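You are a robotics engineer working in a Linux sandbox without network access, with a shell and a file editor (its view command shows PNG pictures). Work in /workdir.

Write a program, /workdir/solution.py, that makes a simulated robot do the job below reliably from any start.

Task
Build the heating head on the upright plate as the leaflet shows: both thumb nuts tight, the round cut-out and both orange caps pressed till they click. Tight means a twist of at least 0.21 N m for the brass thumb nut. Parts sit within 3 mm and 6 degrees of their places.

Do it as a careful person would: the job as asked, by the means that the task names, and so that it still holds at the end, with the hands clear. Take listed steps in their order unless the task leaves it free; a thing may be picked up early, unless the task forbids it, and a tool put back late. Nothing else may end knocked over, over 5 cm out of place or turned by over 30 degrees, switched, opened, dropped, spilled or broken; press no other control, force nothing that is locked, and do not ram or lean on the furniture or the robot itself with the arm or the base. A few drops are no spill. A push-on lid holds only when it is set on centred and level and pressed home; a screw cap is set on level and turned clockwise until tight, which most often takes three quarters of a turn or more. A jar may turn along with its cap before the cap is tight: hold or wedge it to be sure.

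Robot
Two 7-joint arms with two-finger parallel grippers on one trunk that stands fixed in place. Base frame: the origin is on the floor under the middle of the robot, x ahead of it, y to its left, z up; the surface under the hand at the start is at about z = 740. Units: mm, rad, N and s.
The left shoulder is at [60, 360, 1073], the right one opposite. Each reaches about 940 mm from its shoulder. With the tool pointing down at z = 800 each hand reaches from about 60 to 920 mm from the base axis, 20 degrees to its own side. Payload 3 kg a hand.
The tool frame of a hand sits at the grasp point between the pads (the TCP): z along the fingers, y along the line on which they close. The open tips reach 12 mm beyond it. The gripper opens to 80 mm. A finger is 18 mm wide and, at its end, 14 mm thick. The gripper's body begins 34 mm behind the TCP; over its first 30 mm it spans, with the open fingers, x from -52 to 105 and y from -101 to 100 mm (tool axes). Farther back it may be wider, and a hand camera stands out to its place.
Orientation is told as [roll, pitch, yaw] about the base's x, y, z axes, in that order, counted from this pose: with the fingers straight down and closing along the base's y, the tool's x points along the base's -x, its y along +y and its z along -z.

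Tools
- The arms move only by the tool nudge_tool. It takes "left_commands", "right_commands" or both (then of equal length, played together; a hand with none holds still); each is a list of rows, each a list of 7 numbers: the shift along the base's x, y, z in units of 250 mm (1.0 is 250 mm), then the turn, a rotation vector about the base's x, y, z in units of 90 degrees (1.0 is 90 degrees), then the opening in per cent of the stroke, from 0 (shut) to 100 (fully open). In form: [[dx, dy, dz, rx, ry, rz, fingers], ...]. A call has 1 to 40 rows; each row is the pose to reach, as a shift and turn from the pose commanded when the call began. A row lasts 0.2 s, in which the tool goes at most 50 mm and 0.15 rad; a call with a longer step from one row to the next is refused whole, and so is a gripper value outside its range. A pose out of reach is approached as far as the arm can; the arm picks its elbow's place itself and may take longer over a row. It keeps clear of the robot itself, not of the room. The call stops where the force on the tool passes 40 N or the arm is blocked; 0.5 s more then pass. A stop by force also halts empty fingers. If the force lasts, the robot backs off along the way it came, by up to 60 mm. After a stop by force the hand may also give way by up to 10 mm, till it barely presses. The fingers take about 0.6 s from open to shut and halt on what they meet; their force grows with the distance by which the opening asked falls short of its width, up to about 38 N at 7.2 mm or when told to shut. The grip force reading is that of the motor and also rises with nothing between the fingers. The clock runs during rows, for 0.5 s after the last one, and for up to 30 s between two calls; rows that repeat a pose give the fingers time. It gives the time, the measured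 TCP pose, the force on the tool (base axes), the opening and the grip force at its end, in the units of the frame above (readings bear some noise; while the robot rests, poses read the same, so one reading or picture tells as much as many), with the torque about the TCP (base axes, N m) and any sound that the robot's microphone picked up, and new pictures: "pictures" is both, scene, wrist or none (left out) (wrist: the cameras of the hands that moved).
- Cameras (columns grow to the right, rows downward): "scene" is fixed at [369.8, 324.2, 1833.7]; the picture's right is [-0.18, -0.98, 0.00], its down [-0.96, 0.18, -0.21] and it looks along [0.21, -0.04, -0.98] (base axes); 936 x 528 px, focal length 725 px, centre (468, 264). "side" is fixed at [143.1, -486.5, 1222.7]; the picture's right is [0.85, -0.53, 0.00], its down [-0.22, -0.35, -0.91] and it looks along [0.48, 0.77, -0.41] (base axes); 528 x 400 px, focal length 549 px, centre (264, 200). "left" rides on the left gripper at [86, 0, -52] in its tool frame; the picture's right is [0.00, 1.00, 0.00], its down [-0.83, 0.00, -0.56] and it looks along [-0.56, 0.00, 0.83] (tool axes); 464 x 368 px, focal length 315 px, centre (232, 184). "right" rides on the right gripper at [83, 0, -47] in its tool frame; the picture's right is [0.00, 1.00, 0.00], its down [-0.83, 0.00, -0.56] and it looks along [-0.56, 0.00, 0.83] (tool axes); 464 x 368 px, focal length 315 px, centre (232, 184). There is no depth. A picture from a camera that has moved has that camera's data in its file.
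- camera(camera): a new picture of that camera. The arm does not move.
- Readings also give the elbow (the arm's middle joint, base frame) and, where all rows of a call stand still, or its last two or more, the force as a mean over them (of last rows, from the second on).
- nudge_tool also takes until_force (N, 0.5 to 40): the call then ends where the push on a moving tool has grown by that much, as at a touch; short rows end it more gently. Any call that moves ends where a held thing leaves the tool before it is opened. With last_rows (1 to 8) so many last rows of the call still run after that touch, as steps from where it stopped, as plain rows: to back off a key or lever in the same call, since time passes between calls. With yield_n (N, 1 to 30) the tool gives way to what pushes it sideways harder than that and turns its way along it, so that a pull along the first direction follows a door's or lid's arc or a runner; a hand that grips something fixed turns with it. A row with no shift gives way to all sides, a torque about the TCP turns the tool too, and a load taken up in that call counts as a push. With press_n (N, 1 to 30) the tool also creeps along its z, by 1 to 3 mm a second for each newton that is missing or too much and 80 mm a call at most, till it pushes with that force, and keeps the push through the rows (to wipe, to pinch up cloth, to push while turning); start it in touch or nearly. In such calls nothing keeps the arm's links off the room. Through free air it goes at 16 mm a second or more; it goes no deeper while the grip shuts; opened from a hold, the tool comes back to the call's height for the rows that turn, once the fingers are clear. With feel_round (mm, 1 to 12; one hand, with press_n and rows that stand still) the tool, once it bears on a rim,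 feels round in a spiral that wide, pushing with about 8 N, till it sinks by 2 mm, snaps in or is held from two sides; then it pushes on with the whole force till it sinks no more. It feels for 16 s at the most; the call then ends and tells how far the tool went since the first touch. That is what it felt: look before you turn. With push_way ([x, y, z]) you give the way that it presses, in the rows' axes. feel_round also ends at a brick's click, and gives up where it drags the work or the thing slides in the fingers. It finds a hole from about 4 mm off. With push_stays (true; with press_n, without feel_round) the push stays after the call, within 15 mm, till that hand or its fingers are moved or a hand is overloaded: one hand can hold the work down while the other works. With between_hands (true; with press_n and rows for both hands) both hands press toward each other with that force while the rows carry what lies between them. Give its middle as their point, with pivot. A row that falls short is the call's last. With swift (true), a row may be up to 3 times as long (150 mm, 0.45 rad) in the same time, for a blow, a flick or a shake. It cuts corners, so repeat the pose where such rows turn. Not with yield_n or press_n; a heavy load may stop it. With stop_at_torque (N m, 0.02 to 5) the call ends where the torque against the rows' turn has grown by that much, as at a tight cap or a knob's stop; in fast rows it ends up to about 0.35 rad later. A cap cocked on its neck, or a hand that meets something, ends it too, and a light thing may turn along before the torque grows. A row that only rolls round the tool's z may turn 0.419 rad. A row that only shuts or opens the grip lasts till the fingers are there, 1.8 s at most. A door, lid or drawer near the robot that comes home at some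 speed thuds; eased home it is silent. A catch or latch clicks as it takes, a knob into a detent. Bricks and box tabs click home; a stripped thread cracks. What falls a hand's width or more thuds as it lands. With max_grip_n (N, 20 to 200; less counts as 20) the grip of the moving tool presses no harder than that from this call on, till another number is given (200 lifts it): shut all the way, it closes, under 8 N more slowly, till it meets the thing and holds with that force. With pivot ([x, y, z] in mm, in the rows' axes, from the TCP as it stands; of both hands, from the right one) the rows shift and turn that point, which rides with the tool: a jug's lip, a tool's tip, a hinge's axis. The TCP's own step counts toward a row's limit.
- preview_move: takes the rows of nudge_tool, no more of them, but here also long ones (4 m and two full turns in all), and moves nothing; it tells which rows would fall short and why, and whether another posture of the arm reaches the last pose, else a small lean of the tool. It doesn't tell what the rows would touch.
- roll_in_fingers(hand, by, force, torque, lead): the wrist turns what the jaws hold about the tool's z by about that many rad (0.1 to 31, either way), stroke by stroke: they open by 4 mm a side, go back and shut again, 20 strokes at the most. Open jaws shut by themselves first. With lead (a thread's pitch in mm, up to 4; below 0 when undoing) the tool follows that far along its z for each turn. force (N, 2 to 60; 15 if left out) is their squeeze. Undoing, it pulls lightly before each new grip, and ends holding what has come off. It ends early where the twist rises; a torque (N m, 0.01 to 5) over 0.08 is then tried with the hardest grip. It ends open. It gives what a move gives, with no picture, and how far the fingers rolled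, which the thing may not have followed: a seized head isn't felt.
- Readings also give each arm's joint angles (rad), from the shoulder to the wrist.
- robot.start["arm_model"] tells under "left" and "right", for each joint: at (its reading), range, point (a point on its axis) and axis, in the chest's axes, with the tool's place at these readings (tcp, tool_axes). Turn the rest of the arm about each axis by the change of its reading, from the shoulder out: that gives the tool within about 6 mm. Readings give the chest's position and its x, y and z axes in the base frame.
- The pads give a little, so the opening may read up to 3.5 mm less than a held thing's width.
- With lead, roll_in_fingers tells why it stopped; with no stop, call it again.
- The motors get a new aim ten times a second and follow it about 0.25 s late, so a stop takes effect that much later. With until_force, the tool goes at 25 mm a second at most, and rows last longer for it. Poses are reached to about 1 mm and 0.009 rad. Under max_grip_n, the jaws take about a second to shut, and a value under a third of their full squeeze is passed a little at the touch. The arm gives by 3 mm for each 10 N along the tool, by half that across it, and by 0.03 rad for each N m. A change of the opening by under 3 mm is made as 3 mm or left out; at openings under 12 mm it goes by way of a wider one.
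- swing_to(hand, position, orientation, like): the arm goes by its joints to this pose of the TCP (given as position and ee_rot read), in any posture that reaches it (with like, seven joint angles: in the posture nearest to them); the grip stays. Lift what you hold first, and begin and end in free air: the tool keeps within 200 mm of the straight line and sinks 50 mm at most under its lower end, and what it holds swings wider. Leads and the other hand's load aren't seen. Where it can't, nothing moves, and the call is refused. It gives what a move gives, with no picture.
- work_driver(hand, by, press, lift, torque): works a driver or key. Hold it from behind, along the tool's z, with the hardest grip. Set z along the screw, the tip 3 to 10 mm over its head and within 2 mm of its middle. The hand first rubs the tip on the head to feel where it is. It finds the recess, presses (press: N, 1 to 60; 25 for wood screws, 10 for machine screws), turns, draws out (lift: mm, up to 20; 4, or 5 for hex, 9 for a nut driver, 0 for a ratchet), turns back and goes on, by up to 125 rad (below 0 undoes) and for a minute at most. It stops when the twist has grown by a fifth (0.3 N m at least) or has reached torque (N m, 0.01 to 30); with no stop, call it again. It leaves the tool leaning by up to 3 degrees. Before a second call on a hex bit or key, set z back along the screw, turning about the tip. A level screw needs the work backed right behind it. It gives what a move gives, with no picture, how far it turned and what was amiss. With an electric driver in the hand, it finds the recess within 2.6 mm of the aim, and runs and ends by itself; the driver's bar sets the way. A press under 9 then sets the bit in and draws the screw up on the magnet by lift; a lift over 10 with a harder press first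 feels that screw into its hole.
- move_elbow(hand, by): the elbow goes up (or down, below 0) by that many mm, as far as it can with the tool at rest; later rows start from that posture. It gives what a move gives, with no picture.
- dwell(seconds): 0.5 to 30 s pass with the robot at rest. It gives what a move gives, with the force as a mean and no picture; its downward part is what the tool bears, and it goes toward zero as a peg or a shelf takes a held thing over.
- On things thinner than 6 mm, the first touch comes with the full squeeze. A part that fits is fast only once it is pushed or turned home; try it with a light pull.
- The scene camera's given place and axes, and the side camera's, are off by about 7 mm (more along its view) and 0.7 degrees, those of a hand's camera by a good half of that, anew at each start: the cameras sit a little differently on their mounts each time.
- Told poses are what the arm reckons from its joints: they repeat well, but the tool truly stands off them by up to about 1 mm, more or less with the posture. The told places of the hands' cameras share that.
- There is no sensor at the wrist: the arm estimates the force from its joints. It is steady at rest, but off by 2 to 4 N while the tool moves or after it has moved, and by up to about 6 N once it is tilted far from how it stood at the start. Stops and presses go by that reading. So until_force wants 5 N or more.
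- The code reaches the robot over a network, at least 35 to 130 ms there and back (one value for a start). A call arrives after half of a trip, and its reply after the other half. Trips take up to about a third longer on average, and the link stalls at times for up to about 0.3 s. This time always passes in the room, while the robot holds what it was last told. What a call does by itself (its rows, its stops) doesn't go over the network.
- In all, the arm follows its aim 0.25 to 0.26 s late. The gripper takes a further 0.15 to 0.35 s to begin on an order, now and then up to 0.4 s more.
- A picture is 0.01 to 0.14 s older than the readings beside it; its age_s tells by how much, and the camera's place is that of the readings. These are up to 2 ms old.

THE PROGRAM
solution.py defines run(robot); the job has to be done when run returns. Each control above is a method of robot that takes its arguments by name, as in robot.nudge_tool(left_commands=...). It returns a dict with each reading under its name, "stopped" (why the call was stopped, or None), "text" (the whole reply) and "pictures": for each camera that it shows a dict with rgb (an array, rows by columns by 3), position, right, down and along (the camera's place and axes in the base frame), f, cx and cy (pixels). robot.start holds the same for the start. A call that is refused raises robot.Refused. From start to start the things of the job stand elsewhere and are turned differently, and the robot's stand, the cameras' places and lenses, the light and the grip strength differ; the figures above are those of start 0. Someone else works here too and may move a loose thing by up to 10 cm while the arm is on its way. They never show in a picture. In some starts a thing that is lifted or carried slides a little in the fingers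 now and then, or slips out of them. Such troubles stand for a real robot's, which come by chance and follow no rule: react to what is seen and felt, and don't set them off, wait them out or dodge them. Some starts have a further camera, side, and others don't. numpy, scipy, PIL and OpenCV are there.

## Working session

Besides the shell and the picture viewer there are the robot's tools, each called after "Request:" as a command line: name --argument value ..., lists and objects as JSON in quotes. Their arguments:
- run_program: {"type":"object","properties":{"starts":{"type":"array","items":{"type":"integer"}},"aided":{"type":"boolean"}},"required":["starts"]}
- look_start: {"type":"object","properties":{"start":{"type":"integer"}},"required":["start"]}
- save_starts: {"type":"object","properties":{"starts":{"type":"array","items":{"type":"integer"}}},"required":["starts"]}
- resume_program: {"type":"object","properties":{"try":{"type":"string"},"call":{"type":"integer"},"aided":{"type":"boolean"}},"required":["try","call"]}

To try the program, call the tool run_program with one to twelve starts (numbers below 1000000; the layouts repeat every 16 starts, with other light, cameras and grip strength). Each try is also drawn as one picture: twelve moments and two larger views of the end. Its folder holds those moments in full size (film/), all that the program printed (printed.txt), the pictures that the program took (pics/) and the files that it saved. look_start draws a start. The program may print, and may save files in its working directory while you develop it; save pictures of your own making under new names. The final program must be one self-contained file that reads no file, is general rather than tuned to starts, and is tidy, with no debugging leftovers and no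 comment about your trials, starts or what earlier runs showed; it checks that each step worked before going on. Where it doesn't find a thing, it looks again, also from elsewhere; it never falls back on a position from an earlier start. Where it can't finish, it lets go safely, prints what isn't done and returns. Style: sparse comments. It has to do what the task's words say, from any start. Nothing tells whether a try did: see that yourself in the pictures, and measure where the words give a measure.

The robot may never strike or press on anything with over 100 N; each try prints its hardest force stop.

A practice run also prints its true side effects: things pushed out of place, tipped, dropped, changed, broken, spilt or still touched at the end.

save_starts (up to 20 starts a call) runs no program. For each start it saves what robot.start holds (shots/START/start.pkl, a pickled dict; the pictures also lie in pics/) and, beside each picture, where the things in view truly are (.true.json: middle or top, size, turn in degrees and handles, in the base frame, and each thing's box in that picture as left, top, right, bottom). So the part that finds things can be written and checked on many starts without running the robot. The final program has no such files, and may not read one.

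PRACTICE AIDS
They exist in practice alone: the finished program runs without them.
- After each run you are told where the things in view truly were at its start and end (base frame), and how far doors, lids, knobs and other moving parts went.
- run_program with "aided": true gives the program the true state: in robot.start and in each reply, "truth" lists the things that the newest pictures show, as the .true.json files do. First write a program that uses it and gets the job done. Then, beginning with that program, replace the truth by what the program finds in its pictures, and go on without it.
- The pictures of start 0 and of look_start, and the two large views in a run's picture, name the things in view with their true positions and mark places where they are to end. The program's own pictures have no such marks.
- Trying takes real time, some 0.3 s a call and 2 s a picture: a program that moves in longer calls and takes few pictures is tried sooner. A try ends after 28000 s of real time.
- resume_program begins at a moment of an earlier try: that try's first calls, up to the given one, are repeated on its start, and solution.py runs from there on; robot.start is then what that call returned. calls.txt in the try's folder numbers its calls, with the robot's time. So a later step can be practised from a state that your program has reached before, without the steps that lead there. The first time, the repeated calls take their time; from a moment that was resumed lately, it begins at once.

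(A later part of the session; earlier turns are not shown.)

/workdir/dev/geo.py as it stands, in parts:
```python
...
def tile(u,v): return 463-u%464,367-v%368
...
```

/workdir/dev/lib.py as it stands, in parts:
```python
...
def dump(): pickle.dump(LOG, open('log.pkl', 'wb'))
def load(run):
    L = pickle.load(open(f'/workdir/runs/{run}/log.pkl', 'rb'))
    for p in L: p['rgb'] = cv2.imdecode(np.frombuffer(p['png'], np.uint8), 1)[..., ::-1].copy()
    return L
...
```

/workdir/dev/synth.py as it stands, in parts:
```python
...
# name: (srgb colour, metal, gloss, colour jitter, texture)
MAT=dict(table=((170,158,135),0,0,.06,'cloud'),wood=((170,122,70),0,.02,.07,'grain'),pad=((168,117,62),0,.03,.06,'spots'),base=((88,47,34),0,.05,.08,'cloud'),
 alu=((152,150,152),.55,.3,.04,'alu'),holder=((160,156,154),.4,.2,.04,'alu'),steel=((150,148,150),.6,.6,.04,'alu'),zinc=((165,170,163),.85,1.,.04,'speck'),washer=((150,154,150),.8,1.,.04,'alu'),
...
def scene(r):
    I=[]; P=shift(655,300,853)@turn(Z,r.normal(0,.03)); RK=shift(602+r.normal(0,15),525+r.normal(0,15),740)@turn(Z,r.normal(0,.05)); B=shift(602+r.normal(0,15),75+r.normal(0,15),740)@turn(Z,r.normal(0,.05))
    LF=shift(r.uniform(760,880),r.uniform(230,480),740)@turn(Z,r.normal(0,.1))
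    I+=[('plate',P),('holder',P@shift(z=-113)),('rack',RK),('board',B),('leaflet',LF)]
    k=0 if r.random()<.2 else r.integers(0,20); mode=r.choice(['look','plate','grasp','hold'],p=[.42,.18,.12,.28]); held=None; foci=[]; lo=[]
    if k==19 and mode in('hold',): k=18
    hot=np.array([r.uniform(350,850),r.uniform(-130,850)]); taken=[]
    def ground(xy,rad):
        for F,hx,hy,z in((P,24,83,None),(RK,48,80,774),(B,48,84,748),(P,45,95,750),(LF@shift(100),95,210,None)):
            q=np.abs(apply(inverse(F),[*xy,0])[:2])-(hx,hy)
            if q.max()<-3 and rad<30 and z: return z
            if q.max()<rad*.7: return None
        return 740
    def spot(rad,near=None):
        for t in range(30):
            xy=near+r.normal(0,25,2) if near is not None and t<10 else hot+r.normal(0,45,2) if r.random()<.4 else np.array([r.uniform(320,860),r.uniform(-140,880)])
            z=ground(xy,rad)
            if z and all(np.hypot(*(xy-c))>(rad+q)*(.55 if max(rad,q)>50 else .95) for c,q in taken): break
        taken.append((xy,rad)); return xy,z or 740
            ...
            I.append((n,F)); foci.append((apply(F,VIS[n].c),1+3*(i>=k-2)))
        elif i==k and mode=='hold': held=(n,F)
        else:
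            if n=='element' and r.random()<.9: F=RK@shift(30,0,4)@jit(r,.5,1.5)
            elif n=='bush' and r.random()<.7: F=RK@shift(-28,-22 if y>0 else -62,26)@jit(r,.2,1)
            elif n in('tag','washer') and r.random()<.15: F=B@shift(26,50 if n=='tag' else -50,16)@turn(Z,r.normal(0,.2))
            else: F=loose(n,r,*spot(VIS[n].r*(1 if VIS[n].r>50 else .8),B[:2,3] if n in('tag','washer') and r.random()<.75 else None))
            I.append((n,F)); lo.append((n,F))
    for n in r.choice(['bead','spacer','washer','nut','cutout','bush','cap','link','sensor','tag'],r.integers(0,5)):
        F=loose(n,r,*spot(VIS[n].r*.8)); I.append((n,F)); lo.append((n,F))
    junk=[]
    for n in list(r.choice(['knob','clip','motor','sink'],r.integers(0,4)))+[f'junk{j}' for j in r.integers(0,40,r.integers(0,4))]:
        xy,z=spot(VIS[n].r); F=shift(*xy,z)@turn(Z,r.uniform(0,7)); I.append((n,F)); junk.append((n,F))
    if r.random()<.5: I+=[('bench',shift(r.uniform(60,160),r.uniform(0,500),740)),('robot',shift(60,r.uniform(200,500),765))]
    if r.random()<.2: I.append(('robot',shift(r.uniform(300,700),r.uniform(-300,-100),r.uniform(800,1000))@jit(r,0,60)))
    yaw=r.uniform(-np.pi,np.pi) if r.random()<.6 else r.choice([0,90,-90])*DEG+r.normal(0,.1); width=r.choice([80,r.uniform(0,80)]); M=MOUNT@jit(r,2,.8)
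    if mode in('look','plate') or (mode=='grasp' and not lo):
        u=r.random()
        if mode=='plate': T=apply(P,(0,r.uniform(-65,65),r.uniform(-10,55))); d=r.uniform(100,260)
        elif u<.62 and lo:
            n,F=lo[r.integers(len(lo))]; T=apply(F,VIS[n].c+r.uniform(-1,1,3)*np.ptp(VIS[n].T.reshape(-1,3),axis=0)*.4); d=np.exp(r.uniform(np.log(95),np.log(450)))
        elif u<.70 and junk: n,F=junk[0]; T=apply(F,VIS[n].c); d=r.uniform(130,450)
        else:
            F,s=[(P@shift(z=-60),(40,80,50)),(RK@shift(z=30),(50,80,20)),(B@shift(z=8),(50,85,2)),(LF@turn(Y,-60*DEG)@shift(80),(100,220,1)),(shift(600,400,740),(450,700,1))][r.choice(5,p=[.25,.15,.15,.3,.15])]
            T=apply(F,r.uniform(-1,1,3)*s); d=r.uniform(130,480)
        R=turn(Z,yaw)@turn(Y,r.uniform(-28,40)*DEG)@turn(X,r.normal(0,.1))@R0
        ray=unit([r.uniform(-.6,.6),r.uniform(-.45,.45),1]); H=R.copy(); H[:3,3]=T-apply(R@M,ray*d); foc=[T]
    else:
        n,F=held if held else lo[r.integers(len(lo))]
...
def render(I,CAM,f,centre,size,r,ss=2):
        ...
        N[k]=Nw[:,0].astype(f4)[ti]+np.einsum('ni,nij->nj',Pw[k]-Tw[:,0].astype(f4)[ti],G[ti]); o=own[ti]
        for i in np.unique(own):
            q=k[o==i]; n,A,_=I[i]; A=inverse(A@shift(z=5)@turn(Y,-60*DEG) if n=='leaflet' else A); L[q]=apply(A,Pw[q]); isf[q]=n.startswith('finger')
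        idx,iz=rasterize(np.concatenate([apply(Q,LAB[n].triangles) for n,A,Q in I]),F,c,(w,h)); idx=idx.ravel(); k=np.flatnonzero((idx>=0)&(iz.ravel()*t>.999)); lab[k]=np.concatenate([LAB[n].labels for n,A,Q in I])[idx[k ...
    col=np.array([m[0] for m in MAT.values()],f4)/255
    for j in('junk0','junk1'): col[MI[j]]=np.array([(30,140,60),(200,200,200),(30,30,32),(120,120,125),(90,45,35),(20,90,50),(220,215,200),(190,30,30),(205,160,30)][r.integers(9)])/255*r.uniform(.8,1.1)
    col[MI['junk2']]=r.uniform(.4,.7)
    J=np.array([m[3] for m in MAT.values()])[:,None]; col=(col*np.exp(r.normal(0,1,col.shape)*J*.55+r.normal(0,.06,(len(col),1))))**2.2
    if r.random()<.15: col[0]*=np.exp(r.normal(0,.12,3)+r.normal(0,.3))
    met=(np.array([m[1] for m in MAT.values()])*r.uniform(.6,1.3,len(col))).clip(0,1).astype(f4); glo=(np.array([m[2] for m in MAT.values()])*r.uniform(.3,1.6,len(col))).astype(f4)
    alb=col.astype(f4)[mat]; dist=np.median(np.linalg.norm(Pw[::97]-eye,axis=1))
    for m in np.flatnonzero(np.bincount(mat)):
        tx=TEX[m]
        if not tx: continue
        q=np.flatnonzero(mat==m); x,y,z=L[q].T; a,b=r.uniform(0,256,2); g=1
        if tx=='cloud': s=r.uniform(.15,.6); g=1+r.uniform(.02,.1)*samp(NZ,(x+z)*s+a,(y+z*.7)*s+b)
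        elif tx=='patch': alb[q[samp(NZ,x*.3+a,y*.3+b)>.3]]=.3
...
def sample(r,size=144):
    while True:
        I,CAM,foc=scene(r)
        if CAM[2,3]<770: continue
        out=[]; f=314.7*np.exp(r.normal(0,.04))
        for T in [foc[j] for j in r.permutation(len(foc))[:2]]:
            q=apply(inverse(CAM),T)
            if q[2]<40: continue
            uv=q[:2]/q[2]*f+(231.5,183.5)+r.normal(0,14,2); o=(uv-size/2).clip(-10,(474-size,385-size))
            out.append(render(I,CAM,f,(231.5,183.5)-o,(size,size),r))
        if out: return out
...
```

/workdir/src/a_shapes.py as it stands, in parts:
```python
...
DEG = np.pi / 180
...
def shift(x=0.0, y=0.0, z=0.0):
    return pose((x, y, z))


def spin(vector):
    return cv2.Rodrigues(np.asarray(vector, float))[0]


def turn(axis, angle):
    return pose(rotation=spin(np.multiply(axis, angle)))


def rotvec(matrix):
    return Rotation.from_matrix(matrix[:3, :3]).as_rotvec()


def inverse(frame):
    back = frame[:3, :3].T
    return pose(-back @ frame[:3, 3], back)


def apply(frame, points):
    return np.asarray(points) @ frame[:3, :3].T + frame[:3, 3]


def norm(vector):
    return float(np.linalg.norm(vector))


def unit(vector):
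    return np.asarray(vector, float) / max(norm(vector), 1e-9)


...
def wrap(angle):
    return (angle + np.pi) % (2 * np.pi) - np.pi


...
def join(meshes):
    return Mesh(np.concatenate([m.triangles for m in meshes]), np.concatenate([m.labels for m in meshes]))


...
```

View /workdir/v/a.png

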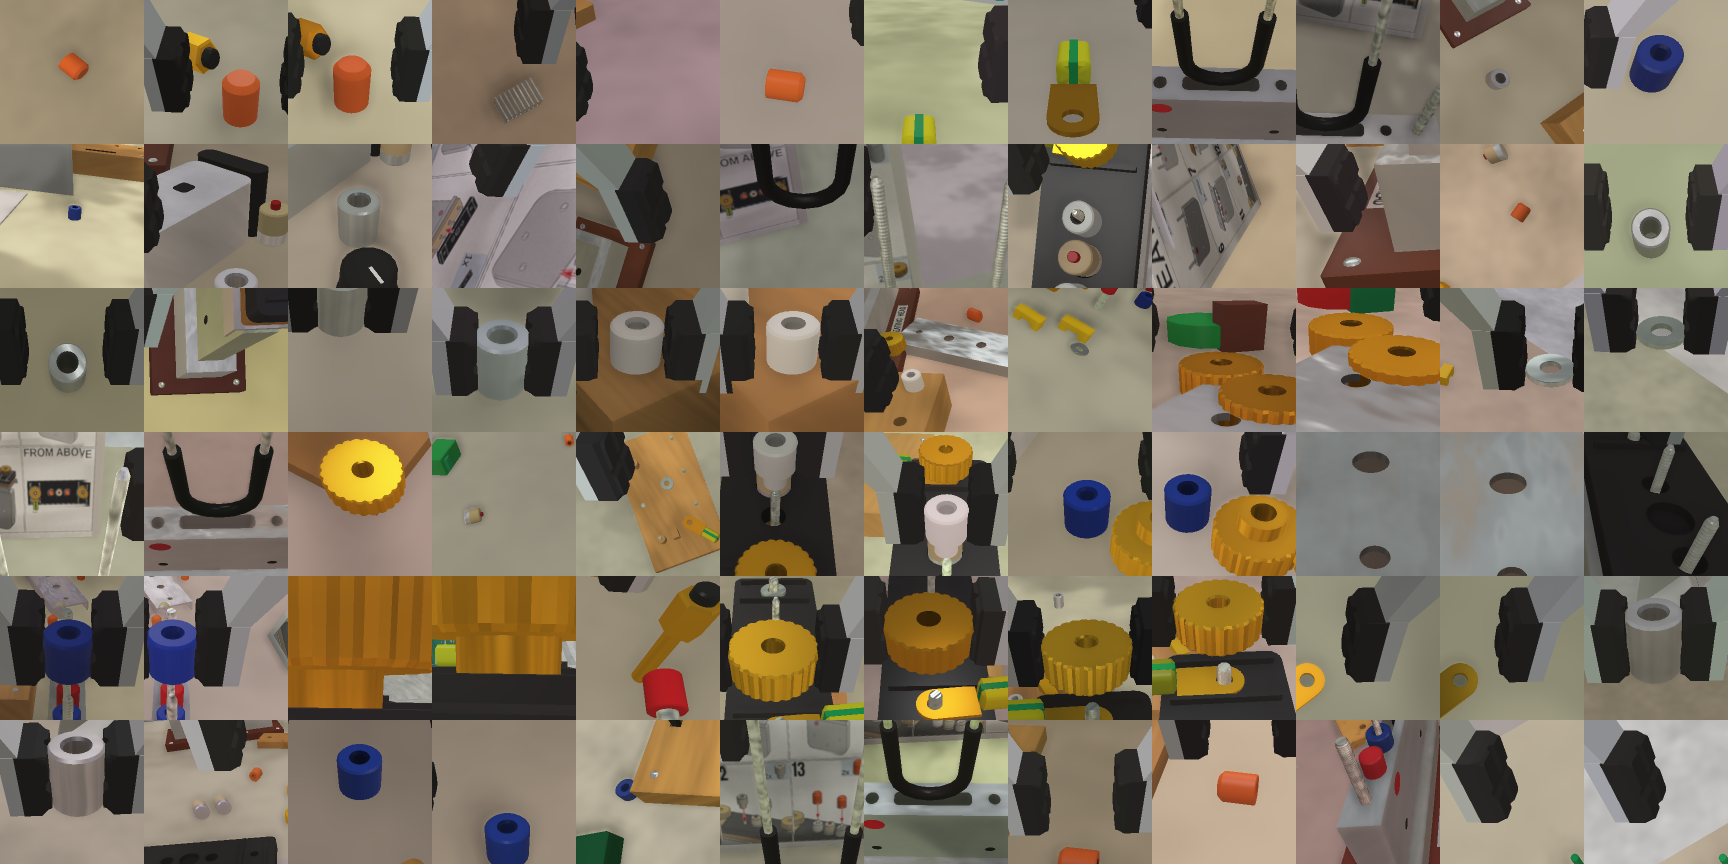

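View /workdir/v/b.png

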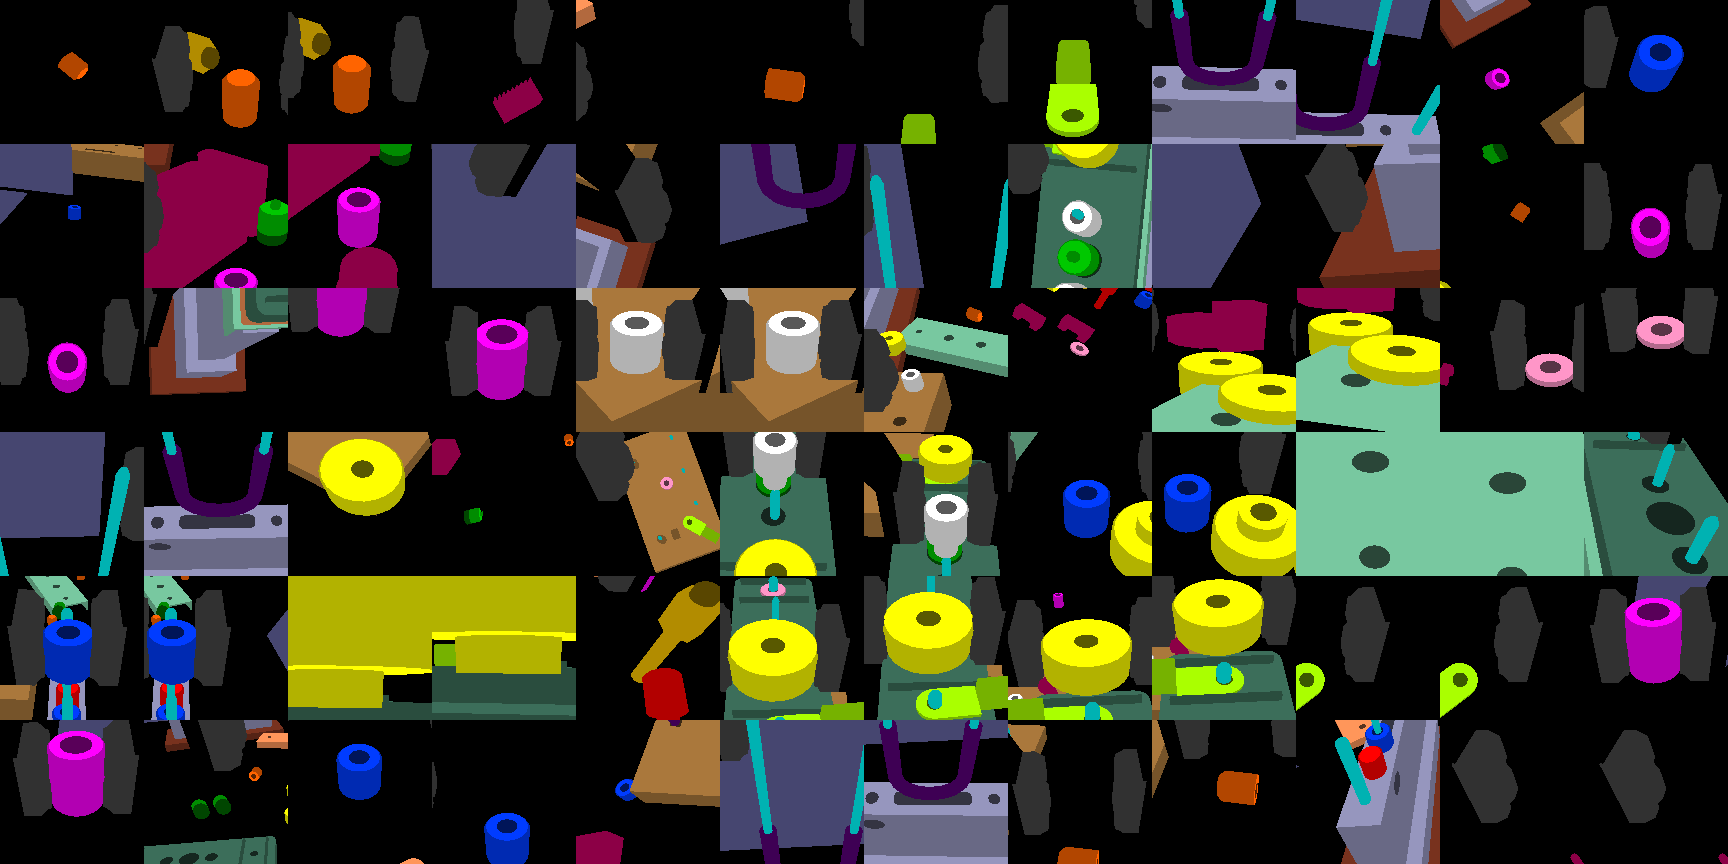

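```bash
cd /workdir/dev; python3 - <<'E'
s=open('synth.py').read()
s=s.replace("p=[.42,.18,.12,.28]","p=[.56,.17,.07,.20]")
s=s.replace("if r.random()<.15: col[0]*=np.exp(r.normal(0,.12,3)+r.normal(0,.3))","if r.random()<.15: col[0]*=np.exp(r.normal(0,.05,3)+r.normal(0,.25))")
s=s.replace("table=((170,158,135),0,0,.06,'cloud')","table=((170,158,135),0,0,.025,'cloud')")
s=s.replace("hot+r.normal(0,45,2) if r.random()<.4","hot+r.normal(0,38,2) if r.random()<(.55 if rad<30 else .25)")
s=s.replace("'link','sensor','tag'],r.integers(0,5))","'link','sensor','tag','washer','cutout','spacer'],r.integers(0,9))")
s=s.replace("d=np.exp(r.uniform(np.log(95),np.log(450)))","d=r.uniform(100,400)")
s=s.replace("if CAM[2,3]<770: continue","if CAM[2,3]<780 or (np.abs(CAM[:3,3]-(655,300,850))<(45,95,85)).all() or apply(inverse(I[4][1]@turn(Y,-60*DEG)),CAM[:3,3])[2]<40: continue")
s=s.replace("r.permutation(len(foc))[:2]]","r.permutation(len(foc))[:1+(r.random()<.3)]]")
open('synth.py','w').write(s)
E
nohup python3 synth.py gen 11 40 > /tmp/gen11.log 2>&1 &
cat > net.py <<'E'
import os; os.environ['OPENBLAS_NUM_THREADS']='1'
import sys,time,pickle,glob
import numpy as np, cv2
cv2.setNumThreads(1)
from scipy.linalg.blas import sgemm
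f4=np.float32
NC=22
C1,C2,C3,C4=24,32,40,40
SHAPES=dict(stem=(9,12,C1),e1=(9,C1,C1),dn2=(1,4*C1,C2),e2=(9,C2,C2),dn3=(1,4*C2,C3),e3=(9,C3,C3),dn4=(1,4*C3,C4),e4=(9,C4,C4),f4=(9,C4,C4),
            up3=(1,C4,C3),d3=(9,C3,C3),up2=(1,C3,C2),d2=(9,C2,C2),up1=(1,C2,C1),d1=(9,C1,32),head=(1,32,NC+3))
def init(r):
    P={}
    for k,(t,a,b) in SHAPES.items():
        g=.5 if k[0] in 'ef' or k in('d3','d2') or k[:2]=='up' else 1
        P[k]=(r.normal(0,g*np.sqrt(2/(t*a)),(t,a,b))).astype(f4); P[k+'b']=np.zeros(b,f4)
    return P
def s2d(x): n,h,w,c=x.shape; return x.reshape(n,h//2,2,w//2,2,c).transpose(0,1,3,2,4,5).reshape(n,h//2,w//2,4*c)
def d2s(x): n,h,w,c=x.shape; return x.reshape(n,h,w,2,2,c//4).transpose(0,1,3,2,4,5).reshape(n,2*h,2*w,c//4)
def padflat(x):
    n,h,w,c=x.shape; m=n*(h+1)*(w+1); b=np.zeros((m+2*(w+2),c),f4); b[w+2:w+2+m].reshape(n,h+1,w+1,c)[:,:h,:w]=x; return b,m
def offs(w): return [(dy*(w+1)+dx) for dy in range(3) for dx in range(3)]
CH=1024
class Net:
    def __init__(s,P): s.P=P; s.G={k:np.zeros_like(v) for k,v in P.items()}
    def conv(s,k,x):
        W=s.P[k]; n,h,w,c=x.shape
        if len(W)==1:
            x=np.ascontiguousarray(x).reshape(-1,c); s.c[k]=x; y=x@W[0]; y+=s.P[k+'b']; return y.reshape(n,h,w,-1)
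        b,m=padflat(x); s.c[k]=b; y=np.empty((m,W.shape[2]),f4); y[:]=s.P[k+'b']; O=offs(w); ch=min(CH,900000//(W.shape[1]*W.shape[2]))
        for a in range(0,m,ch):
            e=min(m,a+ch); yy=y[a:e].T
            for t,o in enumerate(O): sgemm(1.,W[t].T,b[a+o:e+o].T,1.,yy,overwrite_c=1)
        return y.reshape(n,h+1,w+1,-1)[:,:h,:w]
    def back(s,k,g,need=True):
        W=s.P[k]; n,h,w,c=g.shape; b=s.c[k]; G=s.G[k]
        if len(W)==1:
            g=np.ascontiguousarray(g).reshape(-1,c); G[0]+=b.T@g; s.G[k+'b']+=np.ones(len(g),f4)@g; return (g@W[0].T).reshape(n,h,w,-1)
        gb,m=padflat(g); O=offs(w); s.G[k+'b']+=np.ones(len(gb),f4)@gb; y=np.zeros((m,W.shape[1]),f4) if need else None; WT=np.ascontiguousarray(W.transpose(0,2,1)); ch=min(CH,900000//(W.shape[1]*W.shape[2]))
        for a in range(0,m,ch):
            e=min(m,a+ch); gg=gb[a+w+2:e+w+2].T
            for t,o in enumerate(O): sgemm(1.,gg,b[a+o:e+o].T,1.,G[t].T,trans_b=1,overwrite_c=1)
            if need:
                yy=y[a:e].T
                for t,o in enumerate(O): sgemm(1.,WT[8-t].T,gb[a+o:e+o].T,1.,yy,overwrite_c=1)
        return y.reshape(n,h+1,w+1,-1)[:,:h,:w] if need else None
    def relu(s,k,y): y=np.maximum(y,f4(0)); s.c[k+'r']=y; return y
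    def res(s,k,x): return s.relu(k,s.conv(k,x)+x)
    def up(s,k,x,e):
        y=s.conv(k,x); n,h,w,c=y.shape; return (e.reshape(n,h,2,w,2,c)+y[:,:,None,:,None]).reshape(e.shape)
    def forward(s,x):
        s.c={}
        e1=s.res('e1',s.relu('stem',s.conv('stem',s2d(x))))
        e2=s.res('e2',s.relu('dn2',s.conv('dn2',s2d(e1))))
        e3=s.res('e3',s.relu('dn3',s.conv('dn3',s2d(e2))))
        e4=s.res('f4',s.res('e4',s.relu('dn4',s.conv('dn4',s2d(e3)))))
        d=s.res('d2',s.up('up2',s.res('d3',s.up('up3',e4,e3)),e2))
        return s.conv('head',s.relu('d1',s.conv('d1',s.up('up1',d,e1))))
    def backward(s,g):
        R=lambda k,g:g*(s.c[k+'r']>0)
        def res(k,g): g=R(k,g); return s.back(k,g)+g
        def pool(g): g=g[:,::2]+g[:,1::2]; return g[:,:,::2]+g[:,:,1::2]
        g1=s.back('d1',R('d1',s.back('head',g)))
        g2=res('d2',s.back('up1',pool(g1))); g3=res('d3',s.back('up2',pool(g2)))
        g=res('e4',res('f4',s.back('up3',pool(g3))))
        g=res('e3',d2s(s.back('dn4',R('dn4',g)))+g3)
        g=res('e2',d2s(s.back('dn3',R('dn3',g)))+g2)
        g=res('e1',d2s(s.back('dn2',R('dn2',g)))+g1)
        s.back('stem',R('stem',g),False)
MIX=np.array([[1,1,1],[4,-4,0],[2,2,-4]],f4).T/f4(170)
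def features(rgb): return rgb.astype(f4)@MIX-np.array([2.1,.25,.45],f4)
def softmax(z): z=np.exp(z-z.max(-1,keepdims=True)); return z/z.sum(-1,keepdims=True)
def predict(P,rgb):
    z=Net(P).forward(features(rgb)[None])[0]; return softmax(z[...,:NC]),softmax(z[...,NC:])
NOISE=np.random.default_rng(0).normal(size=(512,512,4)).astype(f4)
def augment(im,r,real=False):
    x=im.astype(f4)
    if r.random()<(.25 if real else .7): x=cv2.GaussianBlur(x,(0,0),r.uniform(.3,1.0 if real else 1.45))
    if r.random()<(.1 if real else .35): x=cv2.addWeighted(x,1+(k:=r.uniform(.2,1)),cv2.GaussianBlur(x,(0,0),r.uniform(.7,1.5)),-k,0)
    k=.7 if real else 1; sat=1+r.normal(0,.08*k); M=(np.eye(3)*sat+(1-sat)/3)*np.exp(r.normal(0,.022*k,3)+r.normal(0,.035*k)*np.array([1,0,-1])+r.normal(0,.12*k))
    x=cv2.transform(x,np.c_[M.T,np.full(3,r.normal(0,5*k))]); h,w=x.shape[:2]; a,b=r.integers(0,512-h,2); n=NOISE[a:a+h,b:b+w]
    n=n[...,:3]*f4(r.uniform(0,1))+n[...,3:]*f4(r.uniform(.3,1))
    if r.random()<.5: n=cv2.GaussianBlur(n,(0,0),r.uniform(.4,.8))*f4(1.5)
    x+=n*f4(r.uniform(0,1)**1.5*(3 if real else 5.5)); return x.clip(0,255)
CW=np.array([.35,.7,.6,.8,2.2,.6,1.2,1.8,1.8,1.5,2,1,.8,1,1.6,2.6,1.2,2,1.8,1.8,.35,.7,0],f4)
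class Data:
    def __init__(s,pattern,r,n=6): s.pat,s.r,s.n,s.pool=pattern,r,n,[]
    def get(s):
        if not s.pool:
            F=glob.glob(s.pat)
            for f in s.r.permutation(F)[:s.n]: s.pool+=pickle.load(open(f,'rb'))
            s.pool=[s.pool[i] for i in s.r.permutation(len(s.pool))]
        a,b=s.pool.pop(); return cv2.imdecode(np.frombuffer(a,'u1'),1),cv2.imdecode(np.frombuffer(b,'u1'),0)
CELL={}
def example(im,lab,r,n,real=False):
    x=augment(im,r,real); a,b=r.integers(0,im.shape[0]-n+1,2); x=x[a:a+n,b:b+n]; lab=lab[2*a:2*(a+n),2*b:2*(b+n)]
    if r.random()<.5: x=x[:,::-1]; lab=lab[:,::-1]
    if n not in CELL: i=np.arange(2*n)//4; CELL[n]=(i[:,None]*(n//2)+i)
    m=(n//2)**2; cls=np.minimum(lab//3,NC); c=np.bincount((CELL[n]*(NC+1)+cls).ravel(),minlength=m*(NC+1)).reshape(m,NC+1).astype(f4)/16
    k=np.bincount((CELL[n]*4+np.where((cls<2)|(cls>=20),3,lab%3)).ravel(),minlength=m*4).reshape(m,4).astype(f4)/16
    w=cv2.dilate((c@CW).reshape(n//2,n//2),np.ones((3,3),'u1')).ravel()*(c[:,NC]==0)
    return features(x),c[:,:NC],k[:,:3],w
def ns(G):
    A=G/(np.linalg.norm(G)+1e-12); t=A.shape[0]>A.shape[1]
    if t: A=A.T
    for _ in range(5): B=A@A.T; A=3.4445*A+(-4.775*B+2.0315*B@B)@A
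    return A.T if t else A
def quant(W,step):
    s=np.maximum(np.sqrt((W**2).mean())*step,1e-6); return np.round(W/s).clip(-127,127)*s
def train(out,minutes,lr,start=None,realp=0.,seed=0,batch=8,n=112,qstep=0):
    r=np.random.default_rng(seed); P=pickle.load(open(start,'rb')) if start else init(r); net=Net(P); M={k:np.zeros_like(v) for k,v in P.items()}; V={k:np.zeros_like(v) for k,v in P.items()}
    D=Data('/workdir/data/syn_*.pkl',r); DR=Data('/workdir/data/real_*.pkl',r); t0=time.process_time(); step=0; acc=np.zeros(3); last=0; one=np.ones(NC,f4)
    while (fr:=(time.process_time()-t0)/60/minutes)<1:
        step+=1; a=lr*min(step/100,1,(1-fr)/.7+.01)
        if qstep and fr>.5: net.P={k:(quant(v,qstep).astype(f4) if v.ndim==3 else v) for k,v in P.items()}
        for j in range(batch):
            real=r.random()<realp; x,c,k,w=example(*(DR if real else D).get(),r,n,real)
            z=net.forward(x[None]); sh=z.shape; z=z.reshape(-1,NC+3); e=np.exp(z.clip(-30,30)); p=e[:,:NC]/(e[:,:NC]@one)[:,None]; q=e[:,NC:]/(e[:,NC:]@one[:3])[:,None]; ks=(k@one[:3])[:,None]
            g=np.empty_like(z); g[:,:NC]=p-c; g[:,NC:]=(q*ks-k)*(1+k[:,2:])*f4(.7); g*=w[:,None]/f4(len(w)*batch); g+=z*f4(2e-6/len(w)/batch); net.backward(g.reshape(sh))
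            if j==0: acc+=((w@(c*np.log((c+1e-9)/(p+1e-9)))).sum()/len(w),(w@(k*np.log((k+1e-9)/(q*ks+1e-9)))).sum()/len(w),1)
        gn=np.sqrt(sum((g**2).sum() for g in net.G.values())); ref=gn if step==1 else .98*ref+.02*min(gn,3*ref); sc=f4(min(1,1.5*ref/gn))
        for k in P:
            g=net.G[k]*sc; net.G[k][:]=0; M[k]+=(g-M[k])*f4(.07)
            if g.ndim==3 and k!='head':
                u=ns((M[k]*.93+g*.07).reshape(-1,g.shape[2])).reshape(g.shape); P[k]-=f4(a)*(u+f4(.02)*P[k])
            else:
                V[k]+=(g*g-V[k])*f4(.01); P[k]-=f4(a*.25)*M[k]/(np.sqrt(V[k]/(1-.99**step))+1e-9)
        if time.time()-last>120:
            last=time.time(); print(f'{fr:.2f} step {step} loss {acc[0]/acc[2]:.4f} {acc[1]/acc[2]:.4f}',flush=True); acc[:]=0; pickle.dump(P,open(out,'wb'))
    pickle.dump(P,open(out,'wb'))
if __name__=='__main__': train(**eval('dict('+sys.argv[1]+')'))
E
cat > /tmp/t.py <<'E'
import sys; sys.path.insert(0,'/workdir/dev')
from net import *
r=np.random.default_rng(0); P=init(r); print(sum(v.size for v in P.values())); n=Net(P)
x=r.normal(size=(1,32,48,3)).astype(f4); g=r.normal(size=(1,16,24,25)).astype(f4)
n.forward(x); n.backward(g)
for k in ('stem','e2','dn3','f4','up2','d1','d3b','head'):
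    d=r.normal(size=P[k].shape).astype(f4)*3e-4; P[k]+=d; a=(n.forward(x)*g).astype(float).sum(); P[k]-=2*d; b=(n.forward(x)*g).astype(float).sum(); P[k]+=d
    print(k,(a-b)/2,(n.G[k]*d).sum())
x=r.normal(size=(1,112,112,3)).astype(f4); g=r.normal(size=(1,56,56,25)).astype(f4)
t=time.time()
for i in range(30): n.forward(x)
print((time.time()-t)/30); t=time.time()
for i in range(30): n.backward(g)
print((time.time()-t)/30)
E
python3 /tmp/t.py
```

```text
110297
stem -0.05542590508230205 -0.061868146
e2 -0.9888906683163441 -0.9829036
dn3 0.2689986633583885 0.25591552
f4 0.06438543703643518 0.07304728
up2 -0.07808338412178273 -0.08788545
d1 -0.4765225380942866 -0.4586019
d3b -0.00096655248580646 -0.0012927144
head 0.2221463634623433 0.2221441
0.0017031033833821614
0.002761395772298177
```

```bash
cd /workdir/dev; sleep 200; ls ../data; cat /tmp/gen11.log; nohup python3 net.py "out='n1.pkl',minutes=40,lr=0.02" > /tmp/n1.log 2>&1 &
cd /workdir; python3 - <<'E'
import pickle
s=pickle.load(open('shots/0/start.pkl','rb'))
import pprint; pprint.pprint(s['arm_model']['left']); print(s['text'][:1500]); print(s.keys())
for k in range(16):
    s=pickle.load(open(f'shots/{k}/start.pkl','rb')); print(k,s['chest position'],s['chest axes'][0],s['arm_model']['left']['joints'][0]['point'] if 'joints' in s['arm_model']['left'] else '',s['left_position'],s['right_position'])
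E
```

```text
syn_11_0.pkl
syn_11_1.pkl
syn_11_2.pkl
syn_11_3.pkl
syn_11_4.pkl
{'at': [-0.01379, -0.80564, -0.02827, 2.71259, -0.02094, 1.23482, -0.02531],
 'axis': [[0.0, 0.0, -1.0],
          [-0.0138, 0.9999, 0.0],
          [0.7213, 0.01, -0.6926],
          [-0.0334, 0.9992, -0.0204],
          [-0.9437, -0.0248, 0.3299],
          [-0.0264, 0.9997, -0.0005],
          [0.0002, 0.0005, 1.0]],
 'point': [[60.0, 360.0, 0.0],
           [60.0, 360.0, 0.0],
           [-167.9, 356.9, 218.9],
           [-110.8, 360.0, 278.3],
           [278.7, 372.0, 229.5],
           [278.7, 372.0, 229.5],
           [366.6, 374.2, 122.5]],
 'range': [[-2.86234, 2.86234],
           [-1.72788, 1.72788],
           [-2.86234, 2.86234],
           [0.10472, 3.03687],
           [-2.86234, 2.86234],
           [-0.57596, 3.12414],
           [-3.64774, 2.07694]],
 'slides': [False, False, False, False, False, False, False],
 'tcp': [366.6, 374.2, 22.5],
 'tool_axes': [[-1.0, -0.0011, 0.0002],
               [-0.0011, 1.0, -0.0005],
               [-0.0002, -0.0005, -1.0]]}
t: 0.0
left_position: [366.6, 374.2, 1095.4]
left_ee_rot: [0.0, 0.0, 0.002]
left_wrist_force: [0.0, 0.0, 0.0]
left_wrist_torque: [0.0, 0.0, 0.0]
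left_width: 80.0
left_grasp_force: 0.0
left_joint angles: [-0.014, -0.806, -0.028, 2.712, -0.021, 1.234, -0.024]
left_elbow: [-111.0, 359.8, 1351.0]
right_position: [409.4, 32.9, 1109.6]
right_ee_rot: [0.0, 0.0, 0.0]
right_wrist_force: [0.0, 0.0, 0.0]
right_wrist_torque: [0.0, 0.0, 0.0]
right_width: 80.0
right_grasp_force: 0.1
right_joint angles: [0.754, -0.093, 0.087, 2.077, 0.009, 1.157, 0.838]
right_elbow: [93.0, -319.0, 1395.1]
chest position: [-0.0, 0.1, 1073.0]
chest axes: [[1.0, -0.0002, 0.0], [0.0002, 1.0, 0.0], [0.0, 0.0, 1.0]]
dict_keys(['stopped', 'text', 't', 'left_position', 'left_ee_rot', 'left_wrist_force', 'left_wrist_torque', 'left_width', 'left_grasp_force', 'left_joint angles', 'left_elbow', 'right_position', 'right_ee_rot', 'right_wrist_force', 'right_wrist_torque', 'right_width', 'right_grasp_force', 'right_joint angles', 'right_elbow', 'chest position', 'chest axes', 'pictures', 'arm_model'])
0 [-0.0, 0.1, 1073.0] [1.0, -0.0002, 0.0]  [366.6, 374.2, 1095.4] [409.4, 32.9, 1109.6]
1 [-0.1, -0.2, 1073.1] [1.0, -0.0002, 0.0]  [380.8, 486.1, 1120.8] [409.1, 35.7, 1091.1]
2 [-0.2, 0.1, 1072.9] [1.0, 0.0, 0.0]  [438.0, 418.4, 1108.9] [485.3, 3.0, 1113.6]
3 [0.1, 0.1, 1073.0] [1.0, 0.0, 0.0]  [432.9, 337.6, 1050.9] [610.3, -30.1, 1120.3]
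4 [0.1, -0.1, 1072.9] [1.0, 0.0, 0.0]  [394.6, 445.0, 1114.2] [555.1, -17.7, 1123.4]
5 [0.0, 0.0, 1073.0] [1.0, -0.0002, 0.0]  [342.7, 436.8, 1111.6] [484.6, 21.8, 1064.9]
6 [0.0, -0.0, 1073.0] [1.0, 0.0, 0.0]  [377.4, 487.3, 1073.5] [586.0, 8.2, 1080.0]
7 [0.1, 0.1, 1073.0] [1.0, 0.0, 0.0]  [380.3, 381.6, 1126.3] [483.5, 40.3, 1039.5]
8 [-0.2, -0.1, 1073.0] [1.0, -0.0002, 0.0]  [427.3, 418.3, 1104.0] [409.4, 34.0, 1072.1]
9 [-0.0, -0.1, 1073.0] [1.0, -0.0002, 0.0]  [439.5, 453.1, 1125.6] [562.5, 104.1, 1045.2]
10 [0.1, -0.1, 1073.0] [1.0, -0.0002, 0.0]  [391.0, 505.5, 1091.6] [475.4, 96.2, 1035.8]
11 [0.1, 0.0, 1072.9] [1.0, -0.0002, 0.0]  [395.6, 451.5, 1094.1] [574.4, 35.5, 1091.3]
12 [0.0, -0.0, 1073.1] [1.0, -0.0002, 0.0]  [436.9, 518.9, 1131.4] [484.5, 7.7, 1033.1]
13 [0.0, 0.2, 1073.0] [1.0, 0.0, 0.0]  [382.0, 440.1, 1031.5] [569.1, 40.2, 1140.4]
14 [0.1, -0.0, 1073.1] [1.0, 0.0, 0.0]  [387.0, 512.1, 1098.9] [484.5, 30.9, 1125.2]
15 [-0.1, 0.0, 1073.1] [1.0, -0.0002, 0.0]  [451.3, 379.5, 1115.8] [409.6, 34.5, 1097.3]
```

```bash
cd /workdir; cat > src/b_arm.py <<'E'


# ---------------------------------------------------------------- arm

DOWN = pose(rotation=np.diag([-1.0, 1.0, -1.0]))
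FULL_OPENING, TIP = 80.0, 12.0


def tool_pose(position, yaw=0.0, pitch=0.0, roll=0.0):
    """With the fingers down the camera lies towards -x; a positive pitch raises it."""
    return pose(position) @ turn(Z, yaw) @ turn(Y, pitch) @ turn(X, roll) @ DOWN


def blend(start, end, share):
    between = spin(rotvec(end @ inverse(start)) * share) @ start[:3, :3]
    return pose(start[:3, 3] + (end[:3, 3] - start[:3, 3]) * share, between)


def gap(start, end):
    return norm(end[:3, 3] - start[:3, 3]), norm(rotvec(end @ inverse(start)))


class Kinematics:
    def __init__(self, model, chest):
        self.zero = np.array(model["at"])
        self.axes = np.array([unit(axis) for axis in model["axis"]]) @ chest[:3, :3].T
        self.points = apply(chest, model["point"])
        self.tool = chest @ pose(model["tcp"], Rotation.from_matrix(np.transpose(model["tool_axes"])).as_matrix())
        self.low, self.high = np.transpose(model["range"])

    def forward(self, joints):
        """For rows of joint angles: the tool poses, and each joint's axis and a point on it."""
        frame = np.tile(np.eye(4), (len(joints), 1, 1))
        axes, points = np.empty((2, len(joints), 7, 3))
        for i, (axis, point) in enumerate(zip(self.axes, self.points)):
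            axes[:, i], points[:, i] = frame[:, :3, :3] @ axis, frame[:, :3, :3] @ point + frame[:, :3, 3]
            step = np.tile(np.eye(4), (len(joints), 1, 1))
            step[:, :3, :3] = Rotation.from_rotvec(np.outer(joints[:, i] - self.zero[i], axis)).as_matrix()
            step[:, :3, 3] = point - step[:, :3, :3] @ point
            frame = frame @ step
        return frame @ self.tool, axes, points

    def solve(self, targets):
        """Elbow-up postures for these tool poses, and each one's distance from trouble in rad."""
        targets = np.reshape(targets, (-1, 4, 4))
        offset = targets[:, :3, 3] - 200 * targets[:, :3, 2] - self.points[0]
        azimuth = np.arctan2(offset[:, 1], offset[:, 0])
        yaw = np.arctan2(-targets[:, 0, 1], targets[:, 1, 1])
        middle = (self.low[6] + self.high[6]) / 2
        joints = np.tile([0.0, 0.2, 0.0, 1.7, 0.0, 1.2, 0.0], (len(targets), 1))
        joints[:, 0], joints[:, 6] = -azimuth, wrap(yaw - azimuth - middle) + middle
        ease = np.array([1, 1, 0.15, 1, 1, 1, 1])
        for _ in range(20):
            frames, axes, points = self.forward(joints)
            turned = Rotation.from_matrix(targets[:, :3, :3] @ frames[:, :3, :3].transpose(0, 2, 1))
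            error = np.hstack([(targets[:, :3, 3] - frames[:, :3, 3]) / 400, turned.as_rotvec()])
            slopes = np.dstack([np.cross(axes, frames[:, None, :3, 3] - points) / 400, axes]) * ease[:, None]
            normal = slopes.transpose(0, 2, 1) @ slopes + 1e-3 * np.eye(6)
            step = ease * (slopes @ np.linalg.solve(normal, error[..., None]))[..., 0]
            joints = np.clip(joints + step / np.abs(step / 0.5).max(1, keepdims=True).clip(1), self.low, self.high)
        room = np.minimum(joints - self.low, self.high - joints).min(1)
        room = np.min([room, joints[:, 3] - 0.55, joints[:, 5] - 0.1], 0)
        return joints, np.where(np.abs(error).max(1) < 3e-3, room, -1.0)


class Arm:
    def __init__(self, robot, side):
        self.robot, self.side, self.reading = robot, side, robot.start
        self.opening = self.width

    def read(self, name):
        return np.array(self.reading[f"{self.side}_{name}"], float)

    @property
    def pose(self):
        return pose(self.read("position"), Rotation.from_euler("xyz", self.read("ee_rot")).as_matrix()) @ DOWN

    @property
    def position(self):
        return self.read("position")

    @property
    def width(self):
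        return float(self.read("width"))

    @property
    def force(self):
        return self.read("wrist_force")

    @property
    def joints(self):
        return self.read("joint angles")

    def play(self, poses, **options):
        """One call, with a row for each pose."""
        start = self.pose
        rows = [[*(p[:3, 3] - start[:3, 3]) / 250, *rotvec(p @ inverse(start)) / (np.pi / 2),
                 100 * self.opening / FULL_OPENING] for p in poses]
        self.reading = self.robot.nudge_tool(**{f"{self.side}_commands": np.array(rows).tolist()}, **options)
        return self.reading["stopped"]

    def move(self, *waypoints, step=40.0, rest=0, **options):
        """Straight lines through the waypoints; tells why the move was stopped, if it was."""
        poses = [self.pose]
        for end in waypoints:
            start = poses[-1]
            distance, angle = gap(start, end)
            count = int(max(1, np.ceil(distance / step), np.ceil(angle / 0.13)))
            poses += [blend(start, end, (i + 1) / count) for i in range(count)]
        poses = poses[1:] + poses[-1:] * rest
        for first in range(0, len(poses), 20):
            chunk = poses[first:first + 20]
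            stopped = self.play(chunk, **options)
            distance, angle = gap(self.pose, chunk[-1])
            if stopped or (distance > 7 or angle > 0.02) and first + 20 < len(poses):
                return stopped or "fell short"
        return None

    def settle(self, target, tolerance=0.15):
        for _ in range(3):
            distance, angle = gap(self.pose, target)
            if distance < tolerance and angle < 0.003:
                break
            self.move(target, step=10)

    def grip(self, opening, **options):
        self.opening = float(np.clip(opening, 0, FULL_OPENING))
        self.play([self.pose] * 2, **options)
E
cat > dev/harness.py <<'E'
"""logging proxy for dev runs"""
import time,pickle,os,numpy as np,cv2
class Proxy:
    def __init__(s,robot,echo=False):
        s._r=robot; s.start=robot.start; s.Refused=robot.Refused; s.n=0; s.echo=echo; s.f=open('calls.log','w'); s.pk=open('log.pk','wb'); s.last=robot.start; s.t0=time.time()
        s.put(('start',{k:v for k,v in robot.start.items() if k!='pictures'}))
    def put(s,x): pickle.dump(x,s.pk); s.pk.flush()
    def note(s,*a):
        line=' '.join(str(np.round(x,2).tolist()) if isinstance(x,(np.ndarray,float,np.floating)) else str(x) for x in a)
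        s.f.write('# '+line+'\n'); s.f.flush()
        if s.echo: print('#',line)
    def __getattr__(s,name):
        fn=getattr(s._r,name)
        def call(**kw):
            s.n+=1
            try: o=fn(**kw)
            except s.Refused as e: s.note('REFUSED',name,str(e)[:300]); raise
            if name=='camera':
                for k,p in o['pictures'].items():
                    q={a:b for a,b in p.items() if a!='rgb'}; q['png']=cv2.imencode('.png',p['rgb'][...,::-1])[1].tobytes(); q.update(n=s.n,side=k,last={a:b for a,b in s.last.items() if a not in('pictures','text','arm_model')}); s.put(('pic',q))
                line=f'{s.n} camera {kw.get("camera")}'
            else:
                side='right' if 'right_commands' in kw or kw.get('hand')=='right' else 'left'; rows=kw.get(side+'_commands')
                if 'left_position' in o: s.last=o
                R=lambda k,d=1:' '.join(f'{x:.{d}f}' for x in np.atleast_1d(o.get(side+'_'+k,0)))
                opt=' '.join(f'{k}={np.round(v,2).tolist() if not isinstance(v,str) else v}' for k,v in kw.items() if not k.endswith('commands') and k not in('hand','like'))
                d=f'{len(rows)}r d=({" ".join(f"{x*250:.1f}" for x in rows[-1][:3])}) g={rows[-1][6]*.8:.1f}' if rows else name
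                extra=' | '.join(l for l in o['text'].split('\n') if l and not l.startswith(('t:','left_','right_','chest','left joints','right joints','truth')))
                line=f'{s.n} t={o.get("t",0):.0f} {side[0]} {d} {opt} -> ({R("position")}) rot({R("ee_rot",3)}) F({R("wrist_force")}) w={R("width")} gf={R("grasp_force",0)} {extra[:400]}'
                s.put(('call',dict(n=s.n,name=name,kw=kw,o={a:b for a,b in o.items() if a not in('pictures',)})))
            s.f.write(line+'\n'); s.f.flush()
            if s.echo: print(line)
            return o
        return call
def load(run):
    import glob
    f=open(glob.glob(f'/workdir/runs/{run}*/log.pk')[0],'rb'); out=[]
    while True:
        try: k,v=pickle.load(f)
        except Exception: return out
        if k=='pic': v['rgb']=cv2.imdecode(np.frombuffer(v.pop('png'),np.uint8),1)[...,::-1].copy()
        out.append((k,v))
def pics(run): return [v for k,v in load(run) if k=='pic']
E
cat > dev/mech.py <<'E'
import sys; sys.path.insert(0,'/workdir/dev')
from harness import Proxy
exec(open('/workdir/src/a_shapes.py').read()+open('/workdir/src/b_arm.py').read())
P=np.array([655.2,300.6,853.])
def setup(robot):
    global R,A,B
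    R=Proxy(robot); A=Arm(R,'left'); B=Arm(R,'right'); return R,A,B
def yawof(T):
    y=np.arctan2(-T[0,1],T[1,1]); return y-2*np.pi if y>2.2 else y
def hop(T,z=1000,A_=None):
    a=A_ or A; p=a.pose; up=p.copy(); up[2,3]=max(z,p[2,3]); over=T.copy(); over[2,3]=max(z,T[2,3]); way=[up]
    if abs(yawof(p)-yawof(T))>2.4: way.append(tool_pose((up[:3,3]+over[:3,3])/2,(yawof(p)+yawof(T))/2))
    a.move(*way,over); a.move(T)
def snap(tag='',cam='left'): R.note('pic',tag); R.camera(camera=cam)
def up(d,**kw): return A.move(shift(z=d)@A.pose,**kw)
def pick(pos,yaw,width,pitch=0,above=25,z=1000,force=200):
    T=tool_pose(pos,yaw*DEG,pitch*DEG); A.opening=width; hop(shift(z=above)@T,z); snap('above'); A.move(T,step=8); A.settle(T); snap('around')
    A.grip(0,max_grip_n=force); snap('gripped'); up(30,step=8); snap('lifted')
def side(target,yaw=90,d=170):
    Rt=tool_pose((0,0,0),yaw*DEG,-35*DEG); T=Rt.copy(); T[:3,3]=np.array(target)-apply(Rt,np.array([86.35,0,-52.1])+np.array([-.562,0,.827])*d); B.move(T)
E
cat > solution.py <<'E'
import sys; sys.path.insert(0,'/workdir/dev')
from mech import *
def run(robot):
    R,A,B=setup(robot)
    B.move(tool_pose((350,-400,1100)))
    R.note('element')
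    pick((632,525,858),0,56,above=30)
    up(50,step=15)
    T=tool_pose(P+(0,0,114+6)); hop(T,1000); A.settle(T); snap('over slot')
    A.move(shift(z=-20)@T,step=4,until_force=6); snap('in')
    A.move(shift(z=-75)@T,step=5,until_force=6); snap('down')
    A.grip(52); snap('open'); up(30,step=10); snap('left')
    R.note('link')
    pick((477,520,740+35),-90,30)
    T=tool_pose(P+(0,37,35+4),-90*DEG); hop(T); A.settle(T); snap('over')
    A.move(shift(z=-30)@T,step=4,until_force=6); snap('down')
    A.grip(22); snap('open'); up(40,step=10); snap('left')
    R.note('sensor')
    pick((522,412,740+43),-90,30)
    T=tool_pose(P+(0,-37,43+4),-90*DEG); hop(T); A.settle(T); snap('over')
    A.move(shift(z=-38)@T,step=4,until_force=6); snap('down')
    A.grip(22); snap('open'); up(40,step=10); snap('left')
E
cat /tmp/n1.log
```

```text
0.00 step 1 loss 7.7849 0.3369
```

Request:
run_program --starts '[0]'

```text
start 0: the program ran to its end; ended at 82 s after 76 calls; force stops 0; side effects: none; picture: runs/008_start0/film.png
truly, at the start (base frame, mm): hairpin heating element middle [632.0, 525.0, 804.0], turned -90.0 degrees; brass heat sensor middle [522.0, 412.0, 763.0], turned 21.0 degrees; red thermal link middle [477.0, 520.0, 758.0], turned 118.0 degrees; blue ceramic bead middle [684.0, 158.0, 746.0], turned -140.0 degrees; steel spacer middle [758.0, 261.0, 749.0], turned -62.0 degrees; white ceramic bush middle [574.0, 503.0, 775.0], turned -90.0 degrees; blue ceramic bead middle [655.0, -139.0, 746.0], turned -8.0 degrees; steel spacer middle [642.0, 156.0, 757.0], turned 92.0 degrees; white ceramic bush middle [574.0, 463.0, 775.0], turned -90.0 degrees; steel heat shield middle [722.0, 548.0, 746.0], turned -91.0 degrees; brown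 insulating pad middle [571.0, 252.0, 745.0], turned 95.0 degrees; black flange middle [744.0, 29.0, 746.0], turned 40.0 degrees; yellow earth tag middle [605.0, 83.0, 753.0], turned -102.0 degrees; steel washer middle [632.0, 38.0, 749.0], turned -94.0 degrees; brass thumb nut middle [507.0, -10.0, 747.0], turned -165.0 degrees; orange terminal cap middle [714.0, 417.0, 746.0], turned -75.0 degrees
truly, at the end (base frame, mm): hairpin heating element middle [655.0, 300.0, 852.0], turned -90.0 degrees; brass heat sensor middle [655.0, 263.0, 847.0], turned 16.0 degrees; red thermal link middle [655.0, 337.0, 850.0], turned 118.0 degrees; blue ceramic bead middle [684.0, 158.0, 746.0], turned -140.0 degrees; steel spacer middle [758.0, 261.0, 749.0], turned -62.0 degrees; white ceramic bush middle [574.0, 503.0, 775.0], turned -90.0 degrees; blue ceramic bead middle [655.0, -139.0, 746.0], turned -8.0 degrees; steel spacer middle [642.0, 156.0, 757.0], turned 92.0 degrees; white ceramic bush middle [574.0, 463.0, 775.0], turned -90.0 degrees; steel heat shield middle [722.0, 548.0, 746.0], turned -91.0 degrees; brown insulating pad middle [571.0, 252.0, 745.0], turned 95.0 degrees; black flange middle [744.0, 29.0, 746.0], turned 40.0 degrees; yellow earth tag middle [605.0, 83.0, 753.0], turned -102.0 degrees; steel washer middle [632.0, 38.0, 749.0], turned -94.0 degrees; brass thumb nut middle [507.0, -10.0, 747.0], turned -165.0 degrees; orange terminal cap middle [714.0, 417.0, 746.0], turned -75.0 degrees
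```

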